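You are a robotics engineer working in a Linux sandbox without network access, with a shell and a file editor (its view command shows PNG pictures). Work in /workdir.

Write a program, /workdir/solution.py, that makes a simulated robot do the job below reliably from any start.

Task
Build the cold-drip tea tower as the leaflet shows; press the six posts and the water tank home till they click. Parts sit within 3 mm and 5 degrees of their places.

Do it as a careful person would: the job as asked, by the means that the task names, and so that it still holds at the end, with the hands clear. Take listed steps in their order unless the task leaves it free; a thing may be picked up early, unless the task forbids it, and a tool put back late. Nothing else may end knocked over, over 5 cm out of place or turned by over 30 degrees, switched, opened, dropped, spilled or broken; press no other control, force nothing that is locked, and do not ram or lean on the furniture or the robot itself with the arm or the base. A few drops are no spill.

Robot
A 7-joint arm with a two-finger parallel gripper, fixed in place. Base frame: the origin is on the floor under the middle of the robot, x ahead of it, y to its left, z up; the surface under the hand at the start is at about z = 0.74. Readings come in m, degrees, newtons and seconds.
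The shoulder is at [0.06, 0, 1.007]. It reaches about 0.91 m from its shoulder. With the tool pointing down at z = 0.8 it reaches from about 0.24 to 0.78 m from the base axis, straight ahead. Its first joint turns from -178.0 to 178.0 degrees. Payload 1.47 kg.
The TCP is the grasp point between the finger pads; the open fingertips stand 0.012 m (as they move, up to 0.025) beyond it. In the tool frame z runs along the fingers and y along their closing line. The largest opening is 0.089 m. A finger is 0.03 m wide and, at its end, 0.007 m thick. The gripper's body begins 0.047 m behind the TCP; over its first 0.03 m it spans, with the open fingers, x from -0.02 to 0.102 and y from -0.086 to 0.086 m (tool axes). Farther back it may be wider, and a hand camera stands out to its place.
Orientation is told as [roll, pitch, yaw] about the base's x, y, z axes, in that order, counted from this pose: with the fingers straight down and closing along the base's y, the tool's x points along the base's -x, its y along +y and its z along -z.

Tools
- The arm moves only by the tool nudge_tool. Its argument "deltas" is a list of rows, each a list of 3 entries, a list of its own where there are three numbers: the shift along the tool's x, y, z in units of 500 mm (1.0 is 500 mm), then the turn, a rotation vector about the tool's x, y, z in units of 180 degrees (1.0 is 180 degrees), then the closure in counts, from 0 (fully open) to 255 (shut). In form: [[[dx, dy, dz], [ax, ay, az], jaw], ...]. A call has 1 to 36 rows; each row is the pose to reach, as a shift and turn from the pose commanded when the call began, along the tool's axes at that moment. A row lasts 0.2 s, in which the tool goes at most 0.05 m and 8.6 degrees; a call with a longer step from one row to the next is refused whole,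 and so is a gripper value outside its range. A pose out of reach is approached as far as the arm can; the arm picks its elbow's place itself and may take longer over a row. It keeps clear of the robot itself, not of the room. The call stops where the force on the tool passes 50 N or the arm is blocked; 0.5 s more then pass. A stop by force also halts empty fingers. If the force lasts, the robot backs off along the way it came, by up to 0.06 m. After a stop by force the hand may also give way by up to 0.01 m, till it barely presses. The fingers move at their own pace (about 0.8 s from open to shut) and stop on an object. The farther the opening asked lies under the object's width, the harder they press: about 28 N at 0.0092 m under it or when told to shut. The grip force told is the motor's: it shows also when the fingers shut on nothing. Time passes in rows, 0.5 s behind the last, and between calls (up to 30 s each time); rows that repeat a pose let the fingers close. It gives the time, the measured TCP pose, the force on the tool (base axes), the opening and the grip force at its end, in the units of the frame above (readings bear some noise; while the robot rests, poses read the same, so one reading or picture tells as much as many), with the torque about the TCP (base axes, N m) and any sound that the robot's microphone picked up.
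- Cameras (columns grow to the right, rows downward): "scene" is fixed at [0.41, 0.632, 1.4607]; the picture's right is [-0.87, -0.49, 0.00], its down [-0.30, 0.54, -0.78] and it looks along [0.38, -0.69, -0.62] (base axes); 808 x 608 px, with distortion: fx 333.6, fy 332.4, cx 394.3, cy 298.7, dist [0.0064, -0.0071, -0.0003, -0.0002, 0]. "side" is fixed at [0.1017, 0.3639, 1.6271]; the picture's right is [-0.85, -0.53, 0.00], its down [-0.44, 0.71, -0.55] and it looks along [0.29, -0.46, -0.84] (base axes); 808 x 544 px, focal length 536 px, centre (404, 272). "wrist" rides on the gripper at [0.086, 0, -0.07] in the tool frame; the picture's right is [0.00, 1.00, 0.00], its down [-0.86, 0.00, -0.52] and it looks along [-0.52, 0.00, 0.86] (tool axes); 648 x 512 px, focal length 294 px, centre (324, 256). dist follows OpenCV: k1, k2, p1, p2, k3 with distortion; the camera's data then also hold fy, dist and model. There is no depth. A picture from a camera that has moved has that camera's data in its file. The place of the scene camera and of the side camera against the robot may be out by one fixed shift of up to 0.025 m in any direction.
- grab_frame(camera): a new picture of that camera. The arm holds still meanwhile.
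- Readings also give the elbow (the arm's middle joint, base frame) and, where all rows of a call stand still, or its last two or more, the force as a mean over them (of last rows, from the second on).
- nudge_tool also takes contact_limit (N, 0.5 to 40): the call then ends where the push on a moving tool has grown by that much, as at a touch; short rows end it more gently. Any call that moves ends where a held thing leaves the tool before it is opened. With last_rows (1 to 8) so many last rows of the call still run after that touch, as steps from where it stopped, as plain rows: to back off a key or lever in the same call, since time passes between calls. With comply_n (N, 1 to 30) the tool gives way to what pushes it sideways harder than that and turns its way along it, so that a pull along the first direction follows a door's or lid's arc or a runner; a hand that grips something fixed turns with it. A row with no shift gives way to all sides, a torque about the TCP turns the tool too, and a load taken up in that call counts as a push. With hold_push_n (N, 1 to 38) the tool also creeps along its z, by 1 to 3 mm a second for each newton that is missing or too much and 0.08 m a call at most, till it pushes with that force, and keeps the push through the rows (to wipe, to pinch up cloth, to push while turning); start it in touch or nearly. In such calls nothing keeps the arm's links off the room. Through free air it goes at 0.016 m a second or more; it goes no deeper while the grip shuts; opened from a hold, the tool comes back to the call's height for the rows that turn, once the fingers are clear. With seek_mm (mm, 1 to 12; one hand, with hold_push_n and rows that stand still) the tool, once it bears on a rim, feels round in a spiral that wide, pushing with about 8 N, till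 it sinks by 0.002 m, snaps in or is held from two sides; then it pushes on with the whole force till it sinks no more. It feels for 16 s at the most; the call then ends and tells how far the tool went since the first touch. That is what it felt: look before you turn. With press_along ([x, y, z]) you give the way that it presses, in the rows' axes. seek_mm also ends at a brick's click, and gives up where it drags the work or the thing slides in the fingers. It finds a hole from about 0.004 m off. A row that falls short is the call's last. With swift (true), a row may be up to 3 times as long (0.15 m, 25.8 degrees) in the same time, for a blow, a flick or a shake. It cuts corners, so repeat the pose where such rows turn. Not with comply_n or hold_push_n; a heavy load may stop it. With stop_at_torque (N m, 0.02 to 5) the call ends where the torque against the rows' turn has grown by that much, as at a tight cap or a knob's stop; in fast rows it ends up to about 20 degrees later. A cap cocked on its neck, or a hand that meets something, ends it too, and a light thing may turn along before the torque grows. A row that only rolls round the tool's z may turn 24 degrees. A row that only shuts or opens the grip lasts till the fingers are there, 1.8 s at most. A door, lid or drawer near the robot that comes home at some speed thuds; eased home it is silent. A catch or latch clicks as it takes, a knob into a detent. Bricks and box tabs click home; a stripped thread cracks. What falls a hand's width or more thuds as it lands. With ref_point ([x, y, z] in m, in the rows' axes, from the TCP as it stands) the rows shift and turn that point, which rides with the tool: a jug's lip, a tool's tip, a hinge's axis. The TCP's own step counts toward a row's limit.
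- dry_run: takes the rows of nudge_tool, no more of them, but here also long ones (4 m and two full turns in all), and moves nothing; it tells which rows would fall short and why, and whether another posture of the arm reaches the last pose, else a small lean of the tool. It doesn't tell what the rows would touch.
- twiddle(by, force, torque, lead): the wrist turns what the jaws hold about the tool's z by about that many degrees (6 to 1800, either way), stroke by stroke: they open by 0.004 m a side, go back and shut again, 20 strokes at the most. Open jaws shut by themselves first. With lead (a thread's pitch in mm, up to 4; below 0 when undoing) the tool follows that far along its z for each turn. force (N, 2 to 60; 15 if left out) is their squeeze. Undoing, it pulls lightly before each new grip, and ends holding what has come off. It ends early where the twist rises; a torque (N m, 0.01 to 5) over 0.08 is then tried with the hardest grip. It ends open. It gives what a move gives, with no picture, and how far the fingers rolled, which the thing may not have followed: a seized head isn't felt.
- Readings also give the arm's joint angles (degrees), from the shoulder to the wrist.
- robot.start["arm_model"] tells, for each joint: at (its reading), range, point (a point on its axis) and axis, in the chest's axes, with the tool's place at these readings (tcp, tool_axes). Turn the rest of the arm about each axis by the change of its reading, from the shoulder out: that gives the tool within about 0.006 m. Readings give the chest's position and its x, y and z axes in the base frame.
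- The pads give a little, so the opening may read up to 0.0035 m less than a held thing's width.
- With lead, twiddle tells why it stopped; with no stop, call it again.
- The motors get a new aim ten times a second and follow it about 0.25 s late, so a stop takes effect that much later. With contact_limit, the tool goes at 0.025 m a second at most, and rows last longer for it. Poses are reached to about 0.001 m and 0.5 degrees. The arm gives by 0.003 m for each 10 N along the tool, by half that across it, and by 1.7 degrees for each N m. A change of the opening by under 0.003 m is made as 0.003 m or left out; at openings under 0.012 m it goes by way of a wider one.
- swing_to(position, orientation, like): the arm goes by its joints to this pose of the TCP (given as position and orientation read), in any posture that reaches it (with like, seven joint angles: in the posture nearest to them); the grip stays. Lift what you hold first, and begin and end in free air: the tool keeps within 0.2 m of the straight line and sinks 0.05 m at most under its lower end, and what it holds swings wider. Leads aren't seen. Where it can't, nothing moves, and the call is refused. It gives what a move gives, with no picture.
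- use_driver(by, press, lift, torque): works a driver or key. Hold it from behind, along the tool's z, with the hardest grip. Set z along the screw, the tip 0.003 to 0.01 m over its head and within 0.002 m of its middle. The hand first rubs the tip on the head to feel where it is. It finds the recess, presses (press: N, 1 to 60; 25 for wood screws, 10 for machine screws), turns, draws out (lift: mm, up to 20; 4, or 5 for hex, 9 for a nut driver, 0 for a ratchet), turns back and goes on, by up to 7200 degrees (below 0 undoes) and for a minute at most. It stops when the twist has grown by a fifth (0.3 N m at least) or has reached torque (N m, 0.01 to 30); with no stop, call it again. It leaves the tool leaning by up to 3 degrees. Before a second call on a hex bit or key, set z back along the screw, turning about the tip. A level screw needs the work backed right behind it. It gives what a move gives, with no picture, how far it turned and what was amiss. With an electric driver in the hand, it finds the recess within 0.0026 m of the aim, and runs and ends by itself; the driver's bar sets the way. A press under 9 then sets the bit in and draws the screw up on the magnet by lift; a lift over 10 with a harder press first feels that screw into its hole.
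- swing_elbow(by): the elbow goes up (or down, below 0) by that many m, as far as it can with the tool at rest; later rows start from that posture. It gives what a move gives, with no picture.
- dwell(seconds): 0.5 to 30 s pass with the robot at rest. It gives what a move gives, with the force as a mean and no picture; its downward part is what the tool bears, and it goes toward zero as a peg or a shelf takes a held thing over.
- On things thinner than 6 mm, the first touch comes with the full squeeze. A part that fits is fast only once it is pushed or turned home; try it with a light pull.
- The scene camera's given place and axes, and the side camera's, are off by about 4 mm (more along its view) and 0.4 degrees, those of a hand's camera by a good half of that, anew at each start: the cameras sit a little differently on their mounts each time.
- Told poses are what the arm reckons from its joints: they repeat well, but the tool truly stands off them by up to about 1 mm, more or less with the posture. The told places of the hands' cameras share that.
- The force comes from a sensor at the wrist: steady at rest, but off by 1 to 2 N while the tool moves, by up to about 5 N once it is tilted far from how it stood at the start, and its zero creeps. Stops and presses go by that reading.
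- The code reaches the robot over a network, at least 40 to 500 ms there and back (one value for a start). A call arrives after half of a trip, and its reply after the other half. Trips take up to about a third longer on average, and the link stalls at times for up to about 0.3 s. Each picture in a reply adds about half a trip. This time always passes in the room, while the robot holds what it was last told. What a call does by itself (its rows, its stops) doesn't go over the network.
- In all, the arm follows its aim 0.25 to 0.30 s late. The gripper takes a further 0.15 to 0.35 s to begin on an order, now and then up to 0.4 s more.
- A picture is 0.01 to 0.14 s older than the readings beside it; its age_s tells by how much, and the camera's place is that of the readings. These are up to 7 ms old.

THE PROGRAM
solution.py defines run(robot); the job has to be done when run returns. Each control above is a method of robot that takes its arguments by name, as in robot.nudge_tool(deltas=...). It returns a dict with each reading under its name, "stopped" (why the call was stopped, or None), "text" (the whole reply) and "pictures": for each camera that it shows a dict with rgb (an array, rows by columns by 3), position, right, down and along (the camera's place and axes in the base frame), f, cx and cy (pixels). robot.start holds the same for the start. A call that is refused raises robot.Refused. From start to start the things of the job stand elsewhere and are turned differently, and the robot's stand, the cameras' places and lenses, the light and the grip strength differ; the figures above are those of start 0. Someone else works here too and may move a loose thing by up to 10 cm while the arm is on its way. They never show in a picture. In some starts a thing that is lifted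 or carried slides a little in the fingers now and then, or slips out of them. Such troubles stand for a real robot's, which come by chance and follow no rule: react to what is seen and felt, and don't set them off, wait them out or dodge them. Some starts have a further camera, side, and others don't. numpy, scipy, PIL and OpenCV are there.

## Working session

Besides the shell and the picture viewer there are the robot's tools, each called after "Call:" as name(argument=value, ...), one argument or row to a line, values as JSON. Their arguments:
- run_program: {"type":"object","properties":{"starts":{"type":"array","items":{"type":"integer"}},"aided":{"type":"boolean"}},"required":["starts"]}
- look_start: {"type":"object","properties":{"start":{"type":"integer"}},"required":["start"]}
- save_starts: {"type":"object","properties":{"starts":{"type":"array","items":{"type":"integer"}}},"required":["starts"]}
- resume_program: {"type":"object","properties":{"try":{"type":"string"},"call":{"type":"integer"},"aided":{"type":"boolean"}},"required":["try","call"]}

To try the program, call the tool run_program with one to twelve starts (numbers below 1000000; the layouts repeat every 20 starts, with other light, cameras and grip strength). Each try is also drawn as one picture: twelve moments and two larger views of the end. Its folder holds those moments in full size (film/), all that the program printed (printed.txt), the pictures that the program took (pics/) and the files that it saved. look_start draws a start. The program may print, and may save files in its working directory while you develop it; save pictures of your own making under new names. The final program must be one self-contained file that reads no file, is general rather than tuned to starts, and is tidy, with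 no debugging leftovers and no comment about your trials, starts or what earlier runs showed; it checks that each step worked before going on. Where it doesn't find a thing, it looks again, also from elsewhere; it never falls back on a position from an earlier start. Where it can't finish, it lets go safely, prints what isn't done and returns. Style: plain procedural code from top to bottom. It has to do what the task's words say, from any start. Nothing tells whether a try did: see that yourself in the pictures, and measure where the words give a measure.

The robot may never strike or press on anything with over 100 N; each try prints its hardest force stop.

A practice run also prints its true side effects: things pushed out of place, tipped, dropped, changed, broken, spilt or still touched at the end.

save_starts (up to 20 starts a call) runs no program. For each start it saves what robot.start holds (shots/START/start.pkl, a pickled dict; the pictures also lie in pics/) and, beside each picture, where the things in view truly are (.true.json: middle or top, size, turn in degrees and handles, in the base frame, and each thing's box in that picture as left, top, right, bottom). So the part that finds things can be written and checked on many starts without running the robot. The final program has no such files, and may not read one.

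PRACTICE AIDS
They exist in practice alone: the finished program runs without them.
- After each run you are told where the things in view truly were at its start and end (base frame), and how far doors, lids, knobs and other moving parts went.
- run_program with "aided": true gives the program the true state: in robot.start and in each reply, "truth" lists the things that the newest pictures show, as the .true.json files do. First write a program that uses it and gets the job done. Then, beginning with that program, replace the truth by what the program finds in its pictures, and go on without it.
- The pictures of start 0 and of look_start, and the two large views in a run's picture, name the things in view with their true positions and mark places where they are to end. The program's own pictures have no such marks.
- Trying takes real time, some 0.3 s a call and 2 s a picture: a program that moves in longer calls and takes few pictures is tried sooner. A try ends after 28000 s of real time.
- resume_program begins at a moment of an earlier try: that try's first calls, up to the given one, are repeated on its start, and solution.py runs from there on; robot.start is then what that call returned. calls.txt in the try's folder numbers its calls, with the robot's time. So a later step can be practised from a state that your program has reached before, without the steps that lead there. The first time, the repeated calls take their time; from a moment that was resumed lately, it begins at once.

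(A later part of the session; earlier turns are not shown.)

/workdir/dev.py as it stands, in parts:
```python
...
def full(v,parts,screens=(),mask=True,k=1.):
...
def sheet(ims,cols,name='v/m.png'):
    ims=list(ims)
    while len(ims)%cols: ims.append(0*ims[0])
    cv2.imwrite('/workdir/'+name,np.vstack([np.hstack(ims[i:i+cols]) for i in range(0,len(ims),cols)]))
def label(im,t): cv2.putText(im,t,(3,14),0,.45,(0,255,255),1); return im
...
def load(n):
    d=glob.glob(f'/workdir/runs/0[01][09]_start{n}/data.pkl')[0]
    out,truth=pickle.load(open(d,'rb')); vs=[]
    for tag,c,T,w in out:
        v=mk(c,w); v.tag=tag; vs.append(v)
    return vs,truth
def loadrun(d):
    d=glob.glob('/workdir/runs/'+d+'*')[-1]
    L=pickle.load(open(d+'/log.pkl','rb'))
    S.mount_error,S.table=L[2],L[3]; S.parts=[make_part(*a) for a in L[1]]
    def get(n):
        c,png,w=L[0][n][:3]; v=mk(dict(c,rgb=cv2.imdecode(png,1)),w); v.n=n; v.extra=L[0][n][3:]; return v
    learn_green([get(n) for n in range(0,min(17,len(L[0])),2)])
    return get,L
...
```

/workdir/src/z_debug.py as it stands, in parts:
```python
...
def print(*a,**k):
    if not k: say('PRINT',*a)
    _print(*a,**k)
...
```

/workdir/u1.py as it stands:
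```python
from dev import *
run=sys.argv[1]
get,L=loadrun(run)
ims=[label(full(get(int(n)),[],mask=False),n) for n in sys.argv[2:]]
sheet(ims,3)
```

```bash
cd /workdir; grep -c "held thing left" runs/019*/log.txt; cut -c1-210 runs/019_start86/log.txt | sed -n 90,175p; cat runs/019_start86/printed.txt | tail -20
```

```text
runs/019_start84/log.txt:0
runs/019_start86/log.txt:0
runs/019_start96/log.txt:0
runs/019_start99/log.txt:0
 753 inspect thin post 0.50->0.52 moved 0.6 tilt 0 [ 89. 509. 800.] [90, 91] ERR [0.4 0.3 0.2] tilt 0/0
 766 inspect thin post 0.48->0.50 moved 0.5 tilt 0 [133. 482. 800.] [92, 93] ERR [-0.8  1.   0.3] tilt 0/0
 782 stock table 739.1 [ 0.8 -1.1 -2.6 -0.1 -0.1 -0. ] foot 0.74 thick 0.64 caraf 0.53 large 0.73 small 0.72 lid 0.73 thick 0.53 thick 0.40 thin  0.57 thin  0.52 thin  0.50 infus 0.70 nozzl 0.70 tank 0.59 dish 
 792 inspect thick post 0.53->0.52 moved 0.1 tilt 0 [162. 529. 806.] [94, 95] ERR [-0.1  0.1  0.1] tilt 0/0
 795 plan thick post cost 1.7 tilt 15 open 43 [77. 32.  0. 91.  5. 71. 15.] 
 800   approach [20  6  0] False off [ 0.  -0.4  0.7] 0.5 F [0.1, 0.6, 0.1]
 807  took: v96 fit 0.78/0.82 shift [-0.4 -0.1 -0.1] w 20.9
 813   swung [ 63.  21. -14. 103.  22.  63.  62.] [ 51.  20.   0. 104.  16.  62.  65.]
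 816  grip v97 fits [7.8 7.5 8.3 5.4 4.7] change [0.1 0.2 0.5] [-0.2  0.   0.1] ERR [-0.5  0.7  0. ] tilt 0/1
 816  tower v97 True fits 0.60 0.71 change [ 0.  -0.1] 0.04 ERR [ 0.2  1.  -0.9] tilt 0/0
 817   approach [17.2] False off [-0.1 -0.1 16.6] 0.2 F [0.2, 0.5, -0.1]
 821  grip v98 fits [7.5 7.5 7.4 7.1 6.1] change [0.  0.1 0. ] [-0.1  0.   0. ] ERR [-0.6  0.5 -0.2] tilt 0/0
 821  tower v98 True fits 0.57 0.68 change [-0.3 -0.1] -0.04 ERR [-0.1  1.  -0.9] tilt 0/0
 827    #485 nudge_tool stop: stopped in row 4: the force on the tool changed by as much as was asked; the commanded pose now lies on the ro | heard None F [0.6, 0.2, 0.8] w 0.0209
 827   approach [11.2  8.2  4.1 -2.  -7. ] True off [0.1 0.4 1.1] 0.6 F [0.6, 0.2, 0.8]
 829    #486 nudge_tool stop: None | heard snap F [-3.1, -6.2, 19.0] w 0.0209
 829   push 19.5 {} moved [ 1.   0.2 -1.6] F [-3.1, -6.2, 19.0] 
 832   push 2 {} moved [-0.3 -0.2  0. ] F [2.8, -0.1, 2.5] 
 835  tower v99 True fits 0.64 0.74 change [0.  0.2] 0.07 ERR [-0.1  0.1 -0.9] tilt 0/0
 836  seat True True fits 0.77 0.64 [ 0.4 -0.1 -0.8  0.1  0.3 -0. ] ERR [-1.4  0.7 -0.8] tilt 0/0
 836 == thick post (call 491)
 838 plan thick post cost 7.8 tilt 60 open 31 [ 53.  40.   0. 129. -89. -49.  82.] 
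 848 inspect thick post 0.40->0.45 moved 2.2 tilt 88 [112. 495. 766.] [100, 101] ERR [-0.  -0.1 -2. ] tilt 88/90
 850 plan thick post cost 8.3 tilt 60 open 31 [ 59.  29.  -0. 140. -74. -36.  68.] 
 860    #509 nudge_tool stop: stopped in row 6: the force on the tool changed by as much as was asked; the commanded pose now lies on the ro | heard None F [0.5, 0.1, -0.1] w 0.0302
 860   approach [20  6  0] True off [ 4.1 -7.  10.2] 0.4 F [0.5, 0.1, -0.1]
 861 PRINT Trying again: the hand met something on its way to the thick post.
 861 == thick post (call 511)
 869 plan thick post cost 19.6 tilt 90 open 43 [ 84.  28.   0. 112.   0.  43.   7.] ('REST', array([260.1, 426.5, 749.5]), np.float64(89.99999999999999))
 881 inspect thick post 0.45->0.43 moved 4.8 tilt 91 [110. 500. 769.] [103, 104] ERR [-0.   0.2  0.7] tilt 91/90
 893 plan thick post cost 19.3 tilt 90 open 43 [ 84.  26.  -0. 114.  -0.  40.   6.] ('REST', array([260.1, 426.5, 749.5]), np.float64(89.99999999999999))
 902   approach [20  6  0] False off [-0.7  0.1 -0.2] 0.5 F [0.5, 0.7, 0.3]
 909  took: v105 fit 0.78/0.69 shift [-0.3  0.3  0. ] w 20.9
 911 DROP thick post [129.1 509.3 933.4]
 912    #541 nudge_tool stop: None | heard thud, thud F [0.5, 0.8, 0.3] w 0.0263
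 913    #542 nudge_tool stop: None | heard thud F [0.6, 0.5, 0.2] w 0.0302
 913 PRINT Trying again: the thick post slipped out of the fingers.
 913 == thick post (call 543)
 918 inspect thin post 0.57->0.63 moved 3.5 tilt 0 [175. 458. 799.] [106, 107] ERR [-0.6  0.8 -0.1] tilt 0/0
 927 plan thin post cost 8.4 tilt 15 open 37 [ 70.  12.   1. 125.  21.  46.  70.] ('REST', array([ 20.1, 632.1, 739.1]), np.float64(0.0036237034220402906))
 937   approach [20  6  0] False off [-0.5 -0.2 -0.3] 0.6 F [0.5, 0.5, 0.1]
 942  took: v108 fit 0.78/0.82 shift [-0.3  0.4 -0. ] w 14.8
 946   carried, off [-6.  0.  7.  0. -2. -1.  1.]
 946 DROP thin post [116.7 554.2 953.9]
 947    #567 nudge_tool stop: None | heard thud F [0.5, 0.7, 0.0] w 0.0194
 948 PRINT Trying again: the thin post slipped out of the fingers.
1003  find_tower [ 0.2  0.   0.4 -0.   0.  -0.1]
1041 inspect thick post 0.32->0.30 moved 19.2 tilt 45 [ 805. -172.  787.] [129, 130] ERR [ 333.2 -638.   -23.2] tilt 45/0
1053 inspect thick post 0.28->0.31 moved 9.2 tilt 17 [685. 519. 801.] [131, 132] ERR [214.6  54.3  -8.5] tilt 17/0
1061    REFUSED swing_to it found no way there; nothing moved [ 43. -15.   0.  85.   0.  85.  69.] [ 37.   4.   0.  79. -38.  42.  77.] [ 610.  340. 1360.]
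1068 inspect thick post 0.26->0.31 moved 15.0 tilt 18 [593. 591. 801.] [133, 134] ERR [121.6 125.9  -9. ] tilt 18/0
1083 inspect thick post 0.23->0.29 moved 28.2 tilt 57 [ 838. -142.  778.] [135, 136] ERR [ 364.9 -605.1  -33. ] tilt 57/0
1100 inspect thin post 0.55->0.63 moved 0.7 tilt 90 [ 26. 574. 747.] [137, 138] ERR [-0.8  0.7 -0.8] tilt 90/90
1115 inspect thin post 0.51->0.60 moved 1.8 tilt 18 [146. 484. 800.] [139, 140] ERR [-0.4  0.3  0.3] tilt 18/18
1129 inspect thin post 0.35->0.56 moved 10.3 tilt 17 [ 75. 518. 800.] [141, 142] ERR [-0.3  1.2  0.2] tilt 17/17
1144 stock table 739.1 [ 0.8 -1.1 -2.6 -0.1 -0.1 -0. ] foot 0.74 thick 0.64 caraf 0.53 thick 0.52 large 0.72 small 0.73 lid 0.73 thick 0.31 thin  0.63 thin  0.60 thin  0.56 infus 0.69 nozzl 0.72 tank 0.59 dish 
1144 == thick post (call 702)
1163 inspect thick post 0.31->0.36 moved 111.0 tilt 133 [680. 523. 789.] [143, 144] ERR [210.5  59.  -25.1] tilt 133/0
1226  find_tower [ 0.  -0.  -0.2 -0.   0.   0. ]
1266 inspect thick post 0.32->0.30 moved 19.4 tilt 45 [ 805. -172.  787.] [165, 166] ERR [ 333.4 -638.   -23.7] tilt 45/0
1284 inspect thick post 0.25->0.30 moved 23.5 tilt 27 [574. 600. 807.] [167, 168] ERR [101.7 136.   -3. ] tilt 27/0
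1299 inspect thick post 0.25->0.24 moved 2.0 tilt 90 [567. 307. 763.] [169, 170] ERR [  96.1 -159.4  -48.9] tilt 90/0
1312 inspect thick post 0.23->0.28 moved 31.4 tilt 88 [ 835. -184.  758.] [171, 172] ERR [ 362.6 -649.8  -53.6] tilt 88/0
1338 inspect thin post 0.55->0.61 moved 4.4 tilt 18 [146. 484. 800.] [173, 174] ERR [-0.4  0.1  0.3] tilt 18/18
1352 inspect thin post 0.44->0.57 moved 4.6 tilt 18 [ 75. 518. 799.] [175, 176] ERR [-0.5  0.9  0.1] tilt 18/17
1377 inspect amber glass 0.56->0.61 moved 0.6 tilt 0 [423. 219. 779.] [177, 178] ERR [-0.4  0.1 -0.9] tilt 0/0
1380 stock table 739.1 [ 0.8 -1.1 -2.6 -0.1 -0.1 -0. ] foot 0.74 thick 0.64 caraf 0.53 thick 0.52 large 0.67 small 0.72 lid 0.74 thick 0.30 thin  0.59 thin  0.61 thin  0.57 infus 0.70 nozzl 0.72 tank 0.60 dish 
1392 inspect thick post 0.30->0.32 moved 119.7 tilt 33 [662. 520. 790.] [179, 180] ERR [189.7  56.9 -19.4] tilt 33/0
1396 plan thick post cost 26.9 tilt 15 open 43 [  48.   56.   -4.   70.  -51.   33. -143.] 
1404   approach [20  6  0] False off [-0.   0.3 -0.7] 0.4 F [0.8, 0.8, 0.9]
1408 PRINT Trying again: the fingers did not close on the thick post.
1408 == thick post (call 864)
1426 inspect thick post 0.32->0.31 moved 13.9 tilt 13 [659. 525. 803.] [182, 183] ERR [187.3  60.7  -6.1] tilt 13/0
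1485  find_tower [ 0.   0.  -0.1  0.   0.   0. ]
1521 inspect thick post 0.31->0.29 moved 19.4 tilt 45 [ 805. -172.  787.] [204, 205] ERR [ 333.2 -638.1  -23.4] tilt 45/0
1532 inspect thick post 0.26->0.33 moved 15.1 tilt 28 [134. 486. 793.] [206, 207] ERR [-219.4   37.2  -16.5] tilt 28/0
1541    REFUSED swing_to it found no way there; nothing moved [ 43. -15.  -0.  86.  -0.  84.  70.] [ 37.   4.   0.  79. -38.  42.  77.] [ 610.  340. 1360.]
1551 inspect thick post 0.26->0.32 moved 14.5 tilt 18 [592. 591. 801.] [208, 209] ERR [121.4 126.2  -8.2] tilt 18/0
1564 inspect thick post 0.23->0.30 moved 47.9 tilt 36 [585. 268. 792.] [210, 211] ERR [ 114.2 -194.5  -17.7] tilt 36/0
1589 inspect thin post 0.44->0.56 moved 4.9 tilt 17 [ 75. 518. 799.] [212, 213] ERR [-0.6  1.1  0.1] tilt 17/17
1611 inspect thin post 0.27->0.33 moved 29.4 tilt 45 [ 831. -167.  778.] [214, 215] ERR [ 683.7 -651.1  -21.2] tilt 45/18
1621 inspect thin post 0.27->0.27 moved 22.7 tilt 50 [596. 249. 782.] [216, 217] ERR [ 449.1 -235.5  -17.9] tilt 50/18
1634 inspect thin post 0.25->0.32 moved 67.0 tilt 31 [589. 578. 793.] [218, 219] ERR [441.9  94.1  -6. ] tilt 31/18
1645 inspect thin post 0.25->0.27 moved 15.2 tilt 88 [ 841. -165.  756.] [220, 221] ERR [ 693.3 -649.1  -43.5] tilt 88/18
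1661 stock table 739.1 [ 0.8 -1.1 -2.6 -0.1 -0.1 -0. ] foot 0.74 thick 0.64 caraf 0.53 thick 0.52 large 0.72 small 0.73 lid 0.73 thick 0.33 thin  0.59 thin  0.56 thin  0.33 infus 0.71 nozzl 0.72 tank 0.59 dish 
1678 inspect thick post 0.33->0.35 moved 16.7 tilt 15 [151. 484. 795.] [222, 223] ERR [-203.5   35.2  -14.3] tilt 15/0
Trying again: the thick post slipped out of the fingers.
Trying again: the hand met something on its way to the thick post.
Trying again: the thick post slipped out of the fingers.
Trying again: the hand met something on its way to the thick post.
Trying again: the thick post slipped out of the fingers.
Trying again: the thin post slipped out of the fingers.
Trying again: the fingers did not close on the thick post.
Trying again: the fingers did not close on the thick post.
Trying again: the fingers did not close on the thick post.
Trying again: the hand met something on its way to the thick post.
Stopping: the thick post could not be put in. Not built in: thick post, large shelf, amber glass, infuser, dish, thin post, thin post, thin post, small shelf, nozzle, tank, lid.
real time 2860
```

```bash
cd /workdir; export OMP_NUM_THREADS=1; python u1.py 019_start86 42 43 58 59 84 85
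```

```text
(no output)
```

View /workdir/v/m.png

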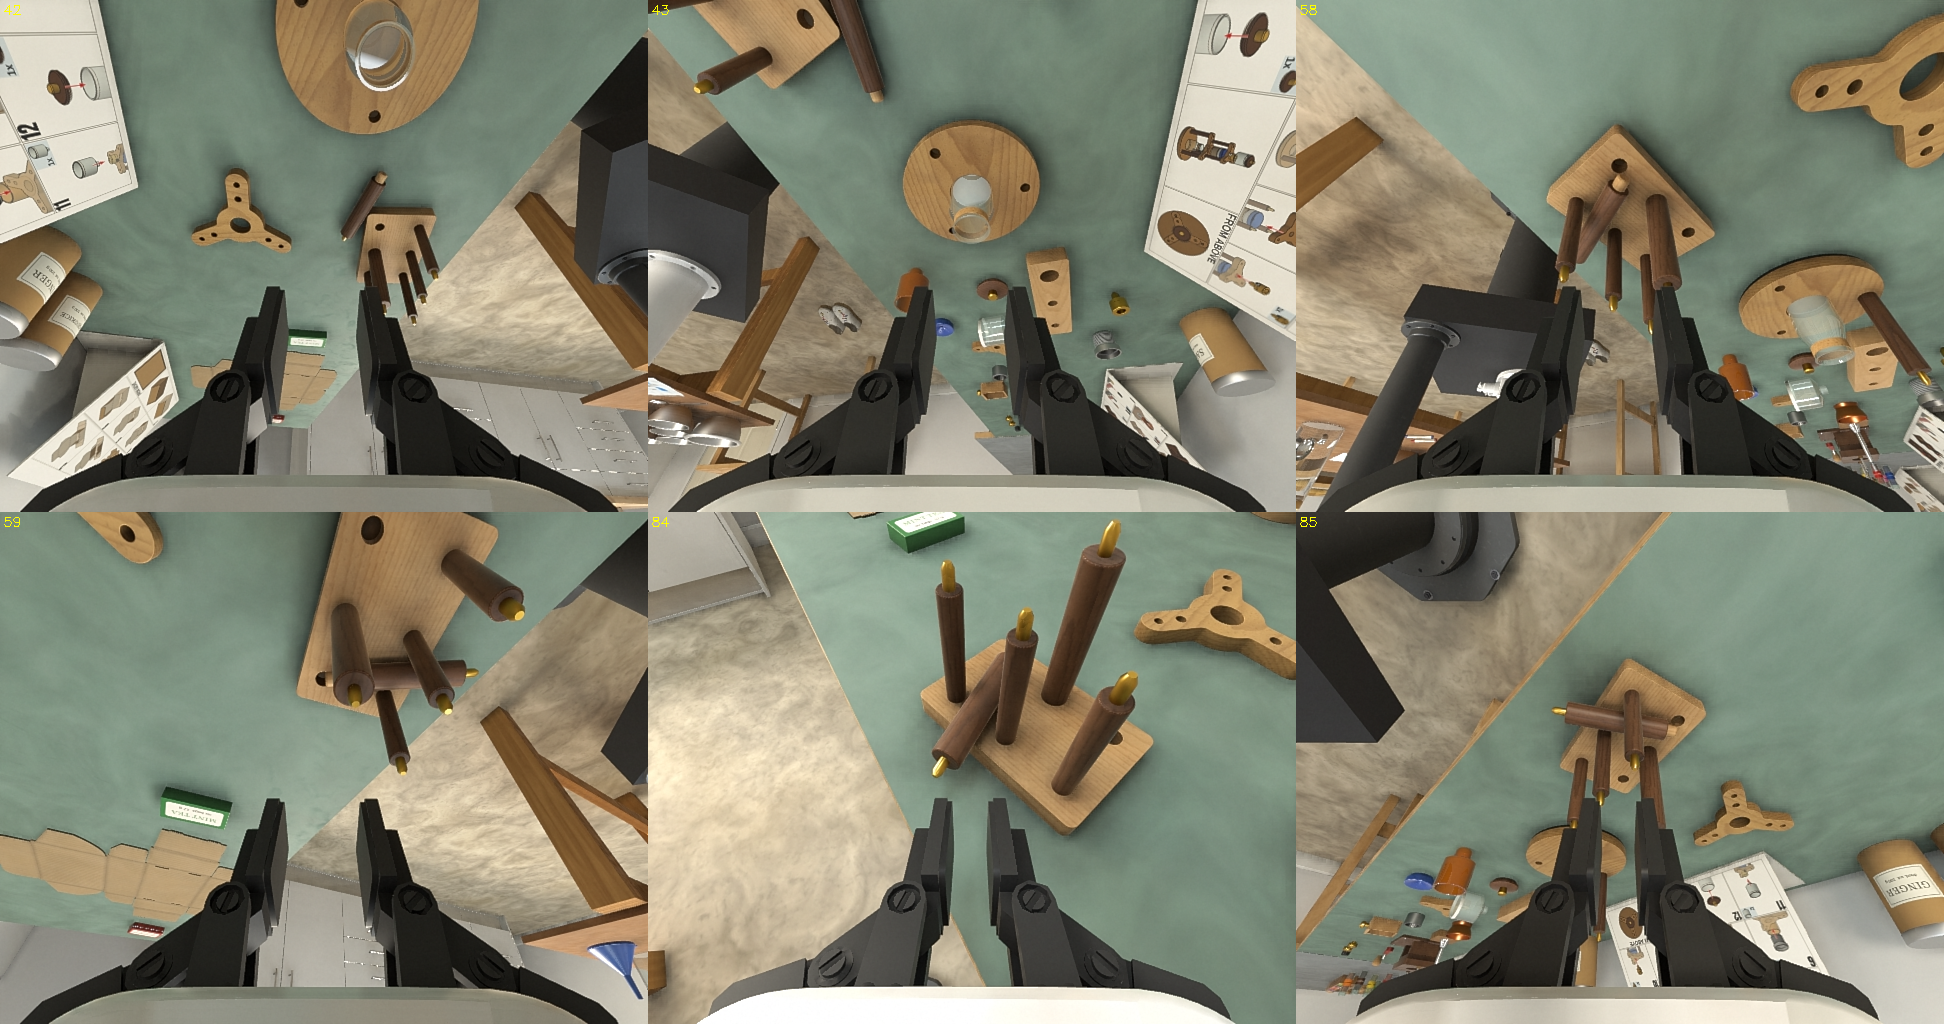

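```bash
cd /workdir; for p in 015_start70:152 015_start72:233 015_start72:619 018_start80:196 018_start80:1135 018_start80:1259 018_start91:177 018_start91:634 018_start93:507 018_start93:617; do d=${p%:*}; n=${p#*:}; echo "## $p"; grep -E "^ *($((n-3))|$((n-2))|$((n-1))|$n|$((n+1)))\b" runs/$d/calls.txt | cut -c1-260; done; head -5 runs/018_start80/calls.txt
```

```text
## 015_start70:152
149 323.0 s nudge_tool
150 324.6 s nudge_tool
151 326.2 s nudge_tool
152 328.1 s swing_to
153 330.2 s nudge_tool
## 015_start72:233
230 392.7 s nudge_tool
231 394.2 s nudge_tool
232 395.7 s swing_to
233 396.4 s swing_to
234 397.9 s nudge_tool
## 015_start72:619
616 988.5 s nudge_tool
617 990.0 s nudge_tool
618 991.2 s nudge_tool
619 993.1 s swing_to
620 994.6 s nudge_tool
## 018_start80:196
193 322.2 s nudge_tool
194 323.5 s swing_to
195 324.9 s swing_to
196 326.4 s swing_to
197 328.0 s nudge_tool
## 018_start80:1135
1132 1783.5 s nudge_tool
1133 1784.7 s nudge_tool
1134 1786.3 s swing_to
1135 1787.5 s swing_to
1136 1788.9 s nudge_tool
## 018_start80:1259
1256 1953.3 s nudge_tool
1257 1954.8 s nudge_tool
1258 1956.0 s nudge_tool
1259 1957.6 s swing_to
1260 1959.0 s nudge_tool
## 018_start91:177
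174 322.5 s nudge_tool
175 324.0 s nudge_tool
176 325.4 s nudge_tool
177 327.1 s swing_to
178 328.6 s nudge_tool
## 018_start91:634
631 970.5 s nudge_tool
632 971.8 s nudge_tool
633 973.5 s swing_to
634 975.1 s swing_to
635 976.9 s nudge_tool
## 018_start93:507
504 723.3 s nudge_tool
505 724.5 s nudge_tool
506 726.0 s swing_to
507 726.6 s swing_to
508 728.3 s nudge_tool
## 018_start93:617
614 875.6 s nudge_tool
615 876.8 s nudge_tool
616 879.2 s swing_to
617 880.7 s swing_to
618 882.3 s nudge_tool
1 1.8 s nudge_tool
2 4.0 s swing_to
3 6.2 s swing_to
4 7.2 s dwell
5 7.3 s grab_frame
```

```bash
cd /workdir; grep -n -m1 -A14 "DROP thick" runs/019_start96/log.txt | cut -c1-200; grep -n "DROP" runs/019_start96/log.txt; echo; grep -n -m1 -A14 "DROP" runs/019_start99/log.txt | cut -c1-200
```

```text
46: 418 DROP thick post [578.8 -19.8 851.9]
47- 420 PRINT Trying again: the thick post slipped out of the fingers.
48- 420 == thick post (call 223)
49- 433 inspect thick post 0.57->0.22 moved 148.7 tilt 149 [719. -42. 808.] [51, 52] ERR [134.7  59.   32.6] tilt 149/90
50- 489  find_tower [ 0.5 -0.3  0.   0.   0.  -0.1]
51- 527 inspect thick post 0.55->0.54 moved 0.2 tilt 0 [381. 176. 807.] [73, 74] ERR [-0.2 -0.7  1.5] tilt 0/0
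52- 543 inspect thick post 0.55->0.57 moved 0.3 tilt 0 [401. 279. 807.] [75, 76] ERR [-0.4 -0.4  1.5] tilt 0/0
53- 558 inspect thick post 0.30->0.32 moved 44.5 tilt 0 [333. 233. 797.] [77, 78] ERR [-48.1  56.3  -8.6] tilt 0/0
54- 571 inspect thick post 0.27->0.28 moved 32.0 tilt 72 [ 362. -807.  774.] [79, 80] ERR [-225.1 -704.1    2. ] tilt 72/90
55- 583 inspect thick post 0.23->0.26 moved 97.6 tilt 142 [ 418. -875.  812.] [81, 82] ERR [-166.1 -773.9   37.3] tilt 142/90
56- 596 inspect thick post 0.22->0.25 moved 66.5 tilt 0 [ 726. -187.  797.] [83, 84] ERR [140.5 -85.4  26.9] tilt 0/90
57- 619 inspect thin post 0.56->0.52 moved 0.3 tilt 0 [346. 289. 801.] [85, 86] ERR [-0.2 -1.   1.6] tilt 0/0
58- 633 inspect thin post 0.25->0.29 moved 55.1 tilt 91 [412. 243. 747.] [87, 88] ERR [ 76.5   4.5 -52.7] tilt 91/0
59- 646 inspect thin post 0.23->0.28 moved 32.2 tilt 88 [ 368. -817.  756.] [89, 90] ERR [   41.6 -1004.9   -44.2] tilt 88/0
60- 656 inspect thin post 0.22->0.22 moved 41.5 tilt 85 [ 564. -772.  761.] [91, 92] ERR [ 238.6 -960.   -39.3] tilt 85/0
18: 336 DROP carafe [ 410.4 -203.9  880.2]
46: 418 DROP thick post [578.8 -19.8 851.9]

16: 343 DROP carafe [404.5 378.4 887. ]
17- 346 PRINT Trying again: the carafe slipped out of the fingers.
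18- 346 == carafe (call 158)
19- 355 inspect carafe 0.43->0.18 moved 98.8 tilt 0 [434. 397. 795.] [42, 43] ERR [0.8 0.  0.2] tilt 0/0
20- 416  find_tower [  -0.1    0.1    0.    -0.     0.  -119.9]
21- 451 inspect thick post 0.50->0.52 moved 0.2 tilt 0 [198. 407. 807.] [64, 65] ERR [ 0.4 -0.7  1.2] tilt 0/0
22- 466 inspect thick post 0.49->0.53 moved 0.7 tilt 0 [144. 496. 806.] [66, 67] ERR [-0. -0.  1.] tilt 0/0
23- 482 inspect thick post 0.48->0.53 moved 0.4 tilt 0 [171. 451. 807.] [68, 69] ERR [-0.1 -0.7  1.1] tilt 0/0
24- 500 inspect thin post 0.47->0.56 moved 0.4 tilt 0 [151. 378. 801.] [70, 71] ERR [ 0.6 -0.2  1.4] tilt 0/0
25- 517 inspect thin post 0.46->0.57 moved 0.4 tilt 0 [123. 422. 801.] [72, 73] ERR [ 0.4 -0.8  1.3] tilt 0/0
26- 531 inspect thin post 0.42->0.51 moved 0.5 tilt 0 [ 96. 467. 800.] [74, 75] ERR [ 0.3 -0.5  0.9] tilt 0/0
27- 552 inspect tank 0.50->0.46 moved 0.2 tilt 90 [593.  -5. 770.] [76, 77] ERR [-0.4  0.9  1. ] tilt 90/90
28- 569 inspect amber glass 0.51->0.56 moved 0.5 tilt 0 [607. 337. 780.] [78, 79] ERR [ 0.3 -0.6  0. ] tilt 0/0
29- 593 inspect carafe 0.21->0.20 moved 42.1 tilt 139 [442. 694. 787.] [80, 81] ERR [  6.9 295.2 -19.4] tilt 139/0
30- 602 inspect carafe 0.21->0.23 moved 25.9 tilt 18 [719. 404. 779.] [82, 83] ERR [285.4   8.5 -15.7] tilt 18/0
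```

```bash
cd /workdir; export OMP_NUM_THREADS=1; cat > u6.py <<'E'
from dev import *
ims=[]
for run,ns in (('019_start96',(51,52)),('019_start99',(42,43)),('019_start86',(58,59))):
    get,L=loadrun(run)
    ims+=[label(full(get(n),[],mask=False),'%s %d'%(run,n)) for n in ns]
sheet(ims,2)
E
python u6.py; sed -n 14,45p runs/019_start96/log.txt | cut -c1-200
```

```text
 321 plan carafe cost 1.1 tilt 0 open 75 [-47.  -3.   0. 155.  -0.  28.  13.] 
 328   approach [20  6  0] False off [-0.5  0.1  0.4] 0.1 F [0.3, 0.2, 0.1]
 333  took: v41 fit 0.51/0.50 shift [-0.2  0.3 -0.2] w 52.1
 336   carried, off [-7. -0.  7.  0.  1. -0. -1.]
 336 DROP carafe [ 410.4 -203.9  880.2]
 337    #150 nudge_tool stop: None | heard thud F [0.0, 0.1, -0.3] w 0.0585
 338 PRINT Trying again: the carafe slipped out of the fingers.
 338 == carafe (call 152)
 340 plan carafe cost 1.1 tilt 0 open 75 [-30.   7.  -0. 142.  -0.  31. -18.] 
 343    TRUTH moved small carafe [ 294. -250.  779.] [ 418. -198.  779.]
 345 inspect carafe 0.39->0.41 moved 8.5 tilt 0 [ 417. -199.  773.] [42, 43] ERR [-0.8 -0.7  0.9] tilt 0/0
 347 plan carafe cost 1.8 tilt 0 open 75 [-29.   7.   0. 142.  -0.  31.  13.] 
 354   approach [20  6  0] False off [-0.1  0.4  0.2] 0.3 F [0.1, 0.3, -0.6]
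 360  took: v44 fit 0.51/0.52 shift [-0.4  0.4 -0.2] w 51.7
 365   swung [-22.   6.  11. 123.  -2.  51.  13.] [-11.   6.   0. 123.  -0.  51.  12.]
 368  grip v45 fits [5.8 5.8 3.2 3.4 3.6] change [-0.1  0.  -0.1] [ 0.  -0.1  0. ] ERR [-1.7 -0.1  1. ] tilt 0/0
 368  tower v45 True fits 0.75 0.75 change [-0.2  0.2] -0.00 ERR [-0.9 -0.5  0.7] tilt 0/0
 370   approach [14] False off [-0.2 -0.1 13.7] 0.3 F [0.4, 0.3, -0.9]
 374  grip v46 fits [6.  6.  4.2 3.5 4.6] change [-0.1  0.   0.1] [ 0. -0.  0.] ERR [-1.   0.1  1.1] tilt 0/0
 374  tower v46 True fits 0.76 0.76 change [ 0.1 -0.1] 0.03 ERR [-0.8 -0.6  0.7] tilt 0/0
 384    #194 nudge_tool stop: stopped in row 4: the force on the tool changed by as much as was asked; the commanded pose now lies on the ro | heard None F [0.1, 0.3, -0.3] w 0.0517
 384   approach [ 8.   5.   2.5 -2.  -7. ] True off [ 0.7 -0.2 -0.1] 0.4 F [0.1, 0.3, -0.3]
 388    TRUTH moved small carafe [526. -93. 807.] [527. -93. 794.]
 388  tower v47 True fits 0.72 0.72 change [-0.1 -0.1] -0.01 ERR [-0.8 -0.7  0.7] tilt 0/0
 388  seat True True fits 0.47 0.47 [ 0.   0.  -1.1  0.  -0.   0. ] ERR [-1.9 -0.7 -0.4] tilt 0/0
 388 == thick post (call 198)
 392 plan thick post cost 2.0 tilt 15 open 43 [ 39.   6.  -0. 129. -10.  58. -29.] 
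 400 inspect thick post 0.54->0.57 moved 0.4 tilt 0 [391. 228. 807.] [48, 49] ERR [-0.1 -0.5  1.6] tilt 0/0
 403 plan thick post cost 2.0 tilt 15 open 43 [ 39.   6.  -0. 129. -10.  58. -29.] 
 410   approach [20  6  0] False off [-0.   0.1 -0.3] 0.4 F [0.1, 0.4, -0.3]
 415  took: v50 fit 0.70/0.80 shift [ 0.  -0.2 -0. ] w 20.9
 418   carried, off [ 5. -0. -6.  0.  2. -1. -2.]
```

View /workdir/v/m.png

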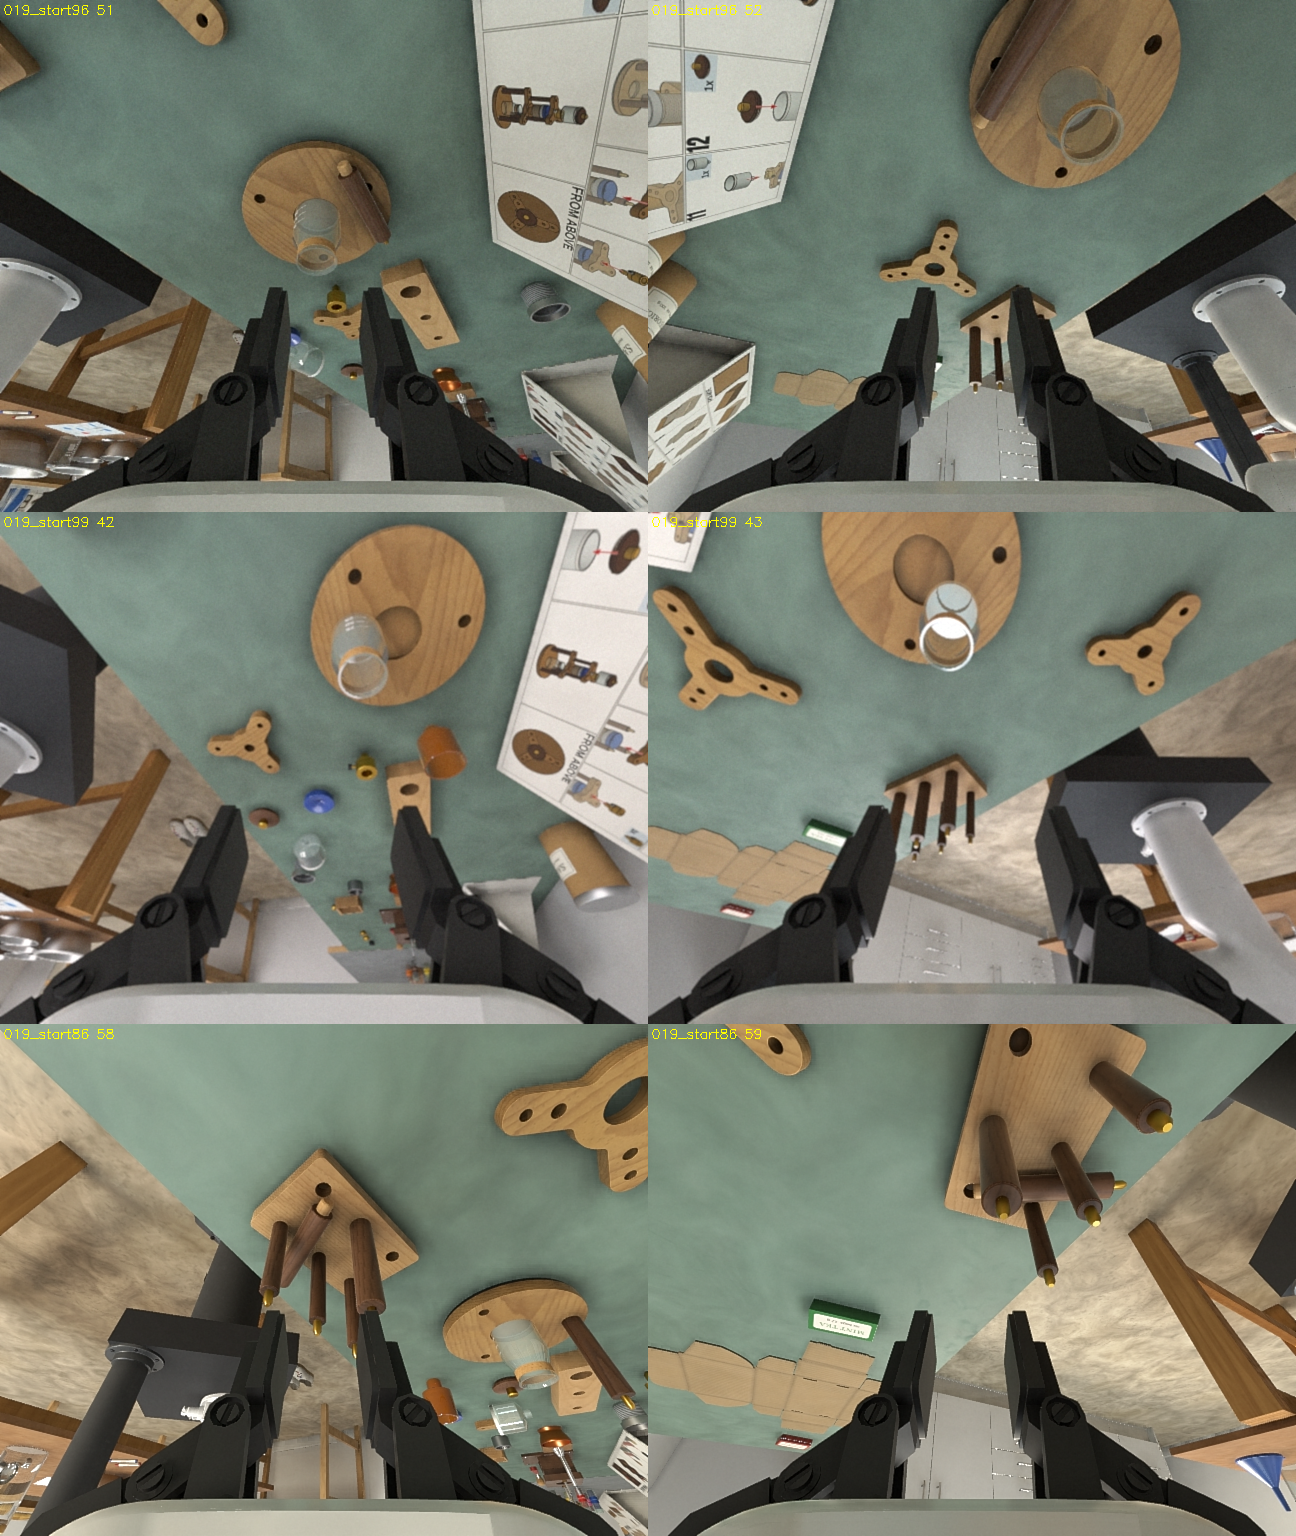

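```bash
cd /workdir; ls runs/019_start84/film runs/019_start84/pics | head -30; cat runs/019_start84/pics/000_scene.json | head -30; grep -c "" runs/019_start84/calls.txt; grep -h "arm was blocked" runs/01[3-9]*/log.txt | cut -c1-150
```

```text
runs/019_start84/film:
00_0s.png
01_77s.png
02_277s.png
03_529s.png
04_997s.png
05_1361s.png
06_2068s.png
07_2820s.png
08_3657s.png
09_4269s.png
10_4983s.png
11_5550s.png

runs/019_start84/pics:
000_scene.json
000_scene.png
000_side.json
000_side.png
000_wrist.json
000_wrist.png
006_wrist.json
006_wrist.png
009_wrist.json
009_wrist.png
013_wrist.json
013_wrist.png
016_wrist.json
016_wrist.png
020_wrist.json
{"position": [0.3989, 0.6331, 1.2971], "right": [-0.9976, 0.0686, 0.0], "down": [0.0522, 0.7596, -0.6483], "along": [-0.0445, -0.6468, -0.7614], "f": 312.6, "cx": 394.3, "cy": 298.7, "fy": 311.6, "dist": [0.0064, -0.0071, -0.0003, -0.0002, 0], "model": "radial", "age_s": 0.073}3682
2247    #1620 swing_to stop: the arm was blocked; the commanded pose is now the measured one | heard None F [-1.6, -1.4, -0.5] w 0.0148
2596    #1906 swing_to stop: the arm was blocked; the commanded pose is now the measured one | heard None F [-1.9, -1.5, 0.0] w 0.014
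```

View /workdir/runs/019_start84/film.png

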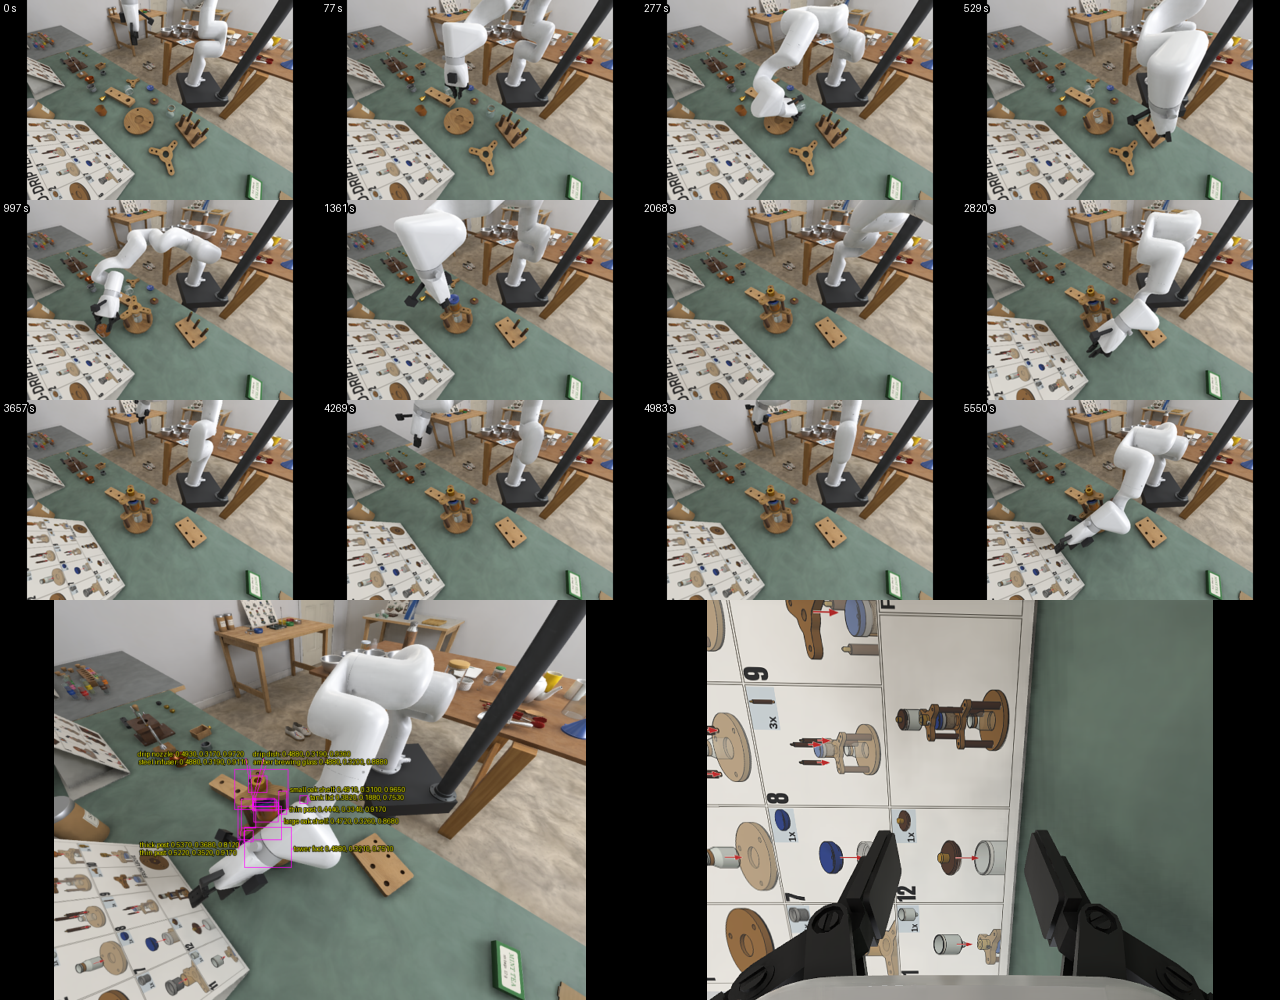

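```bash
cd /workdir; cat runs/019_start84/pics/000_side.json; echo; python - <<'E'
import glob,json,numpy as np
for d in sorted(glob.glob('shots/*'))[:40]:
    try:
        a=json.load(open(d+'/pics/000_scene.json'))['position']
    except Exception as e: 
        a=None
    try: b=json.load(open(d+'/pics/000_side.json'))['position']
    except: b=None
    print(d,a,b)
E
```

```text
{"position": [-0.1931, 0.3135, 1.5554], "right": [-0.0825, -0.9966, 0.0], "down": [-0.7599, 0.0629, -0.647], "along": [0.6447, -0.0534, -0.7625], "f": 589.3, "cx": 404.0, "cy": 272.0, "age_s": 0.078}
shots/0 [0.41, 0.632, 1.4607] [0.1017, 0.3639, 1.6271]
shots/1 [0.2247, -0.4759, 1.4679] [-0.3754, 0.4215, 1.4567]
shots/10 [0.3915, 0.6392, 1.466] [-0.3009, 0.736, 1.4386]
shots/11 [0.055, -0.4865, 1.2951] [0.0499, 0.9182, 1.6773]
shots/12 [0.063, -0.4898, 1.4567] [-0.0704, -1.0726, 1.7453]
shots/13 [0.3959, 0.6426, 1.4522] [0.6349, -0.4868, 1.4976]
shots/14 [0.0672, 0.6414, 1.2991] [0.8067, -0.5049, 1.506]
shots/15 [0.3934, 0.4936, 1.4524] [0.4497, -0.4572, 1.8883]
shots/16 [0.2294, -0.4894, 1.2949] [0.1925, 0.3852, 1.7367]
shots/17 [0.0629, 0.4913, 1.2959] [0.7614, -0.225, 1.5181]
shots/18 [0.404, 0.6373, 1.4544] [-0.5425, 0.3939, 1.7958]
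shots/19 [0.3922, 0.4953, 1.4524] [0.4096, -0.5733, 1.391]
shots/2 [0.0598, 0.4871, 1.3077] [-0.2822, -0.8488, 1.7187]
shots/3 [0.2247, 0.6305, 1.3114] [0.104, -0.5952, 1.5876]
shots/4 [0.4078, 0.6414, 1.4535] [-0.2954, 0.3571, 1.4155]
shots/5 [0.0589, -0.483, 1.2991] [0.197, 0.8767, 1.8347]
shots/6 [0.2209, 0.6355, 1.2952] [-0.3567, 0.5811, 1.4064]
shots/7 [0.2179, 0.6304, 1.4596] [-0.1152, 0.4946, 1.4583]
shots/8 [0.0585, 0.6386, 1.455] [-0.4585, 0.6556, 1.7994]
shots/9 [0.0668, -0.492, 1.2986] [-0.0647, 0.8651, 1.6873]
```

View /workdir/runs/019_start84/pics/000_side.png

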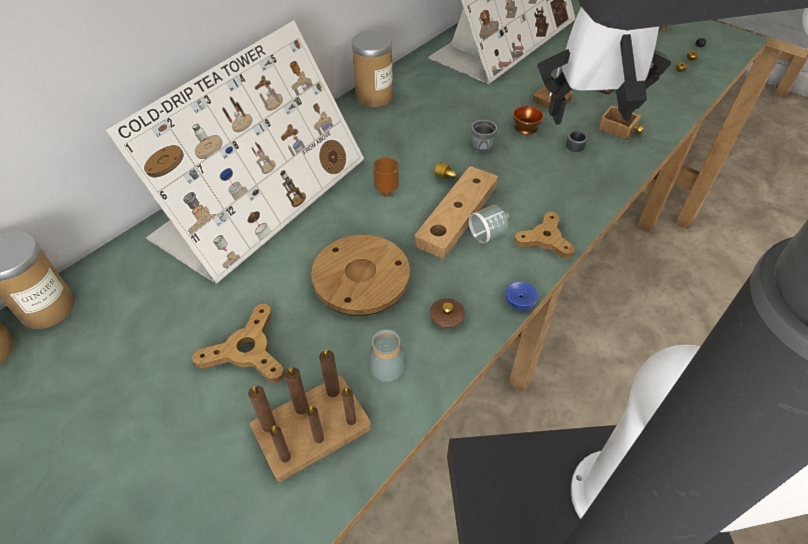

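```bash
cd /workdir; python - <<'E'
import glob,json,numpy as np,cv2
ims=[]
for d in sorted(glob.glob('shots/*/pics'))+sorted(glob.glob('runs/01[5-9]*/pics')):
    try:
        a=np.array(json.load(open(d+'/000_scene.json'))['position'])
    except Exception: continue
    for f in glob.glob(d+'/*side.json')+glob.glob(d+'/*wrist.json'):
        c=json.load(open(f))
        if 'position' not in c: continue
        v=a-np.array(c['position']); z=v@c['along']
        if z<.05: continue
        x,y=c['cx']+c['f']*(v@c['right'])/z,c['cy']+c['f']*(v@c['down'])/z
        if 20<x<2*c['cx']-20 and 10<y<2*c['cy']-(10 if 'side' in f else 230):
            print(f,round(x),round(y),round(z,2))
            im=cv2.imread(f[:-4]+'png'); cv2.circle(im,(int(x),int(y)),25,(0,0,255),1); ims.append(cv2.resize(im,(600,440)))
if ims:
    ims=ims[::max(1,len(ims)//6)][:6]
    while len(ims)%3: ims.append(0*ims[0])
    cv2.imwrite('v/m.png',np.vstack([np.hstack(ims[i:i+3]) for i in range(0,len(ims),3)]))
E
```

```text
shots/12/pics/000_side.json 128 96 0.61
shots/8/pics/000_side.json 208 140 0.59
runs/015_start70/pics/000_side.json 370 136 0.42
runs/015_start77/pics/000_side.json 422 117 0.62
runs/018_start82/pics/000_side.json 421 368 0.26
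runs/019_start96/pics/000_side.json 365 429 0.89
```

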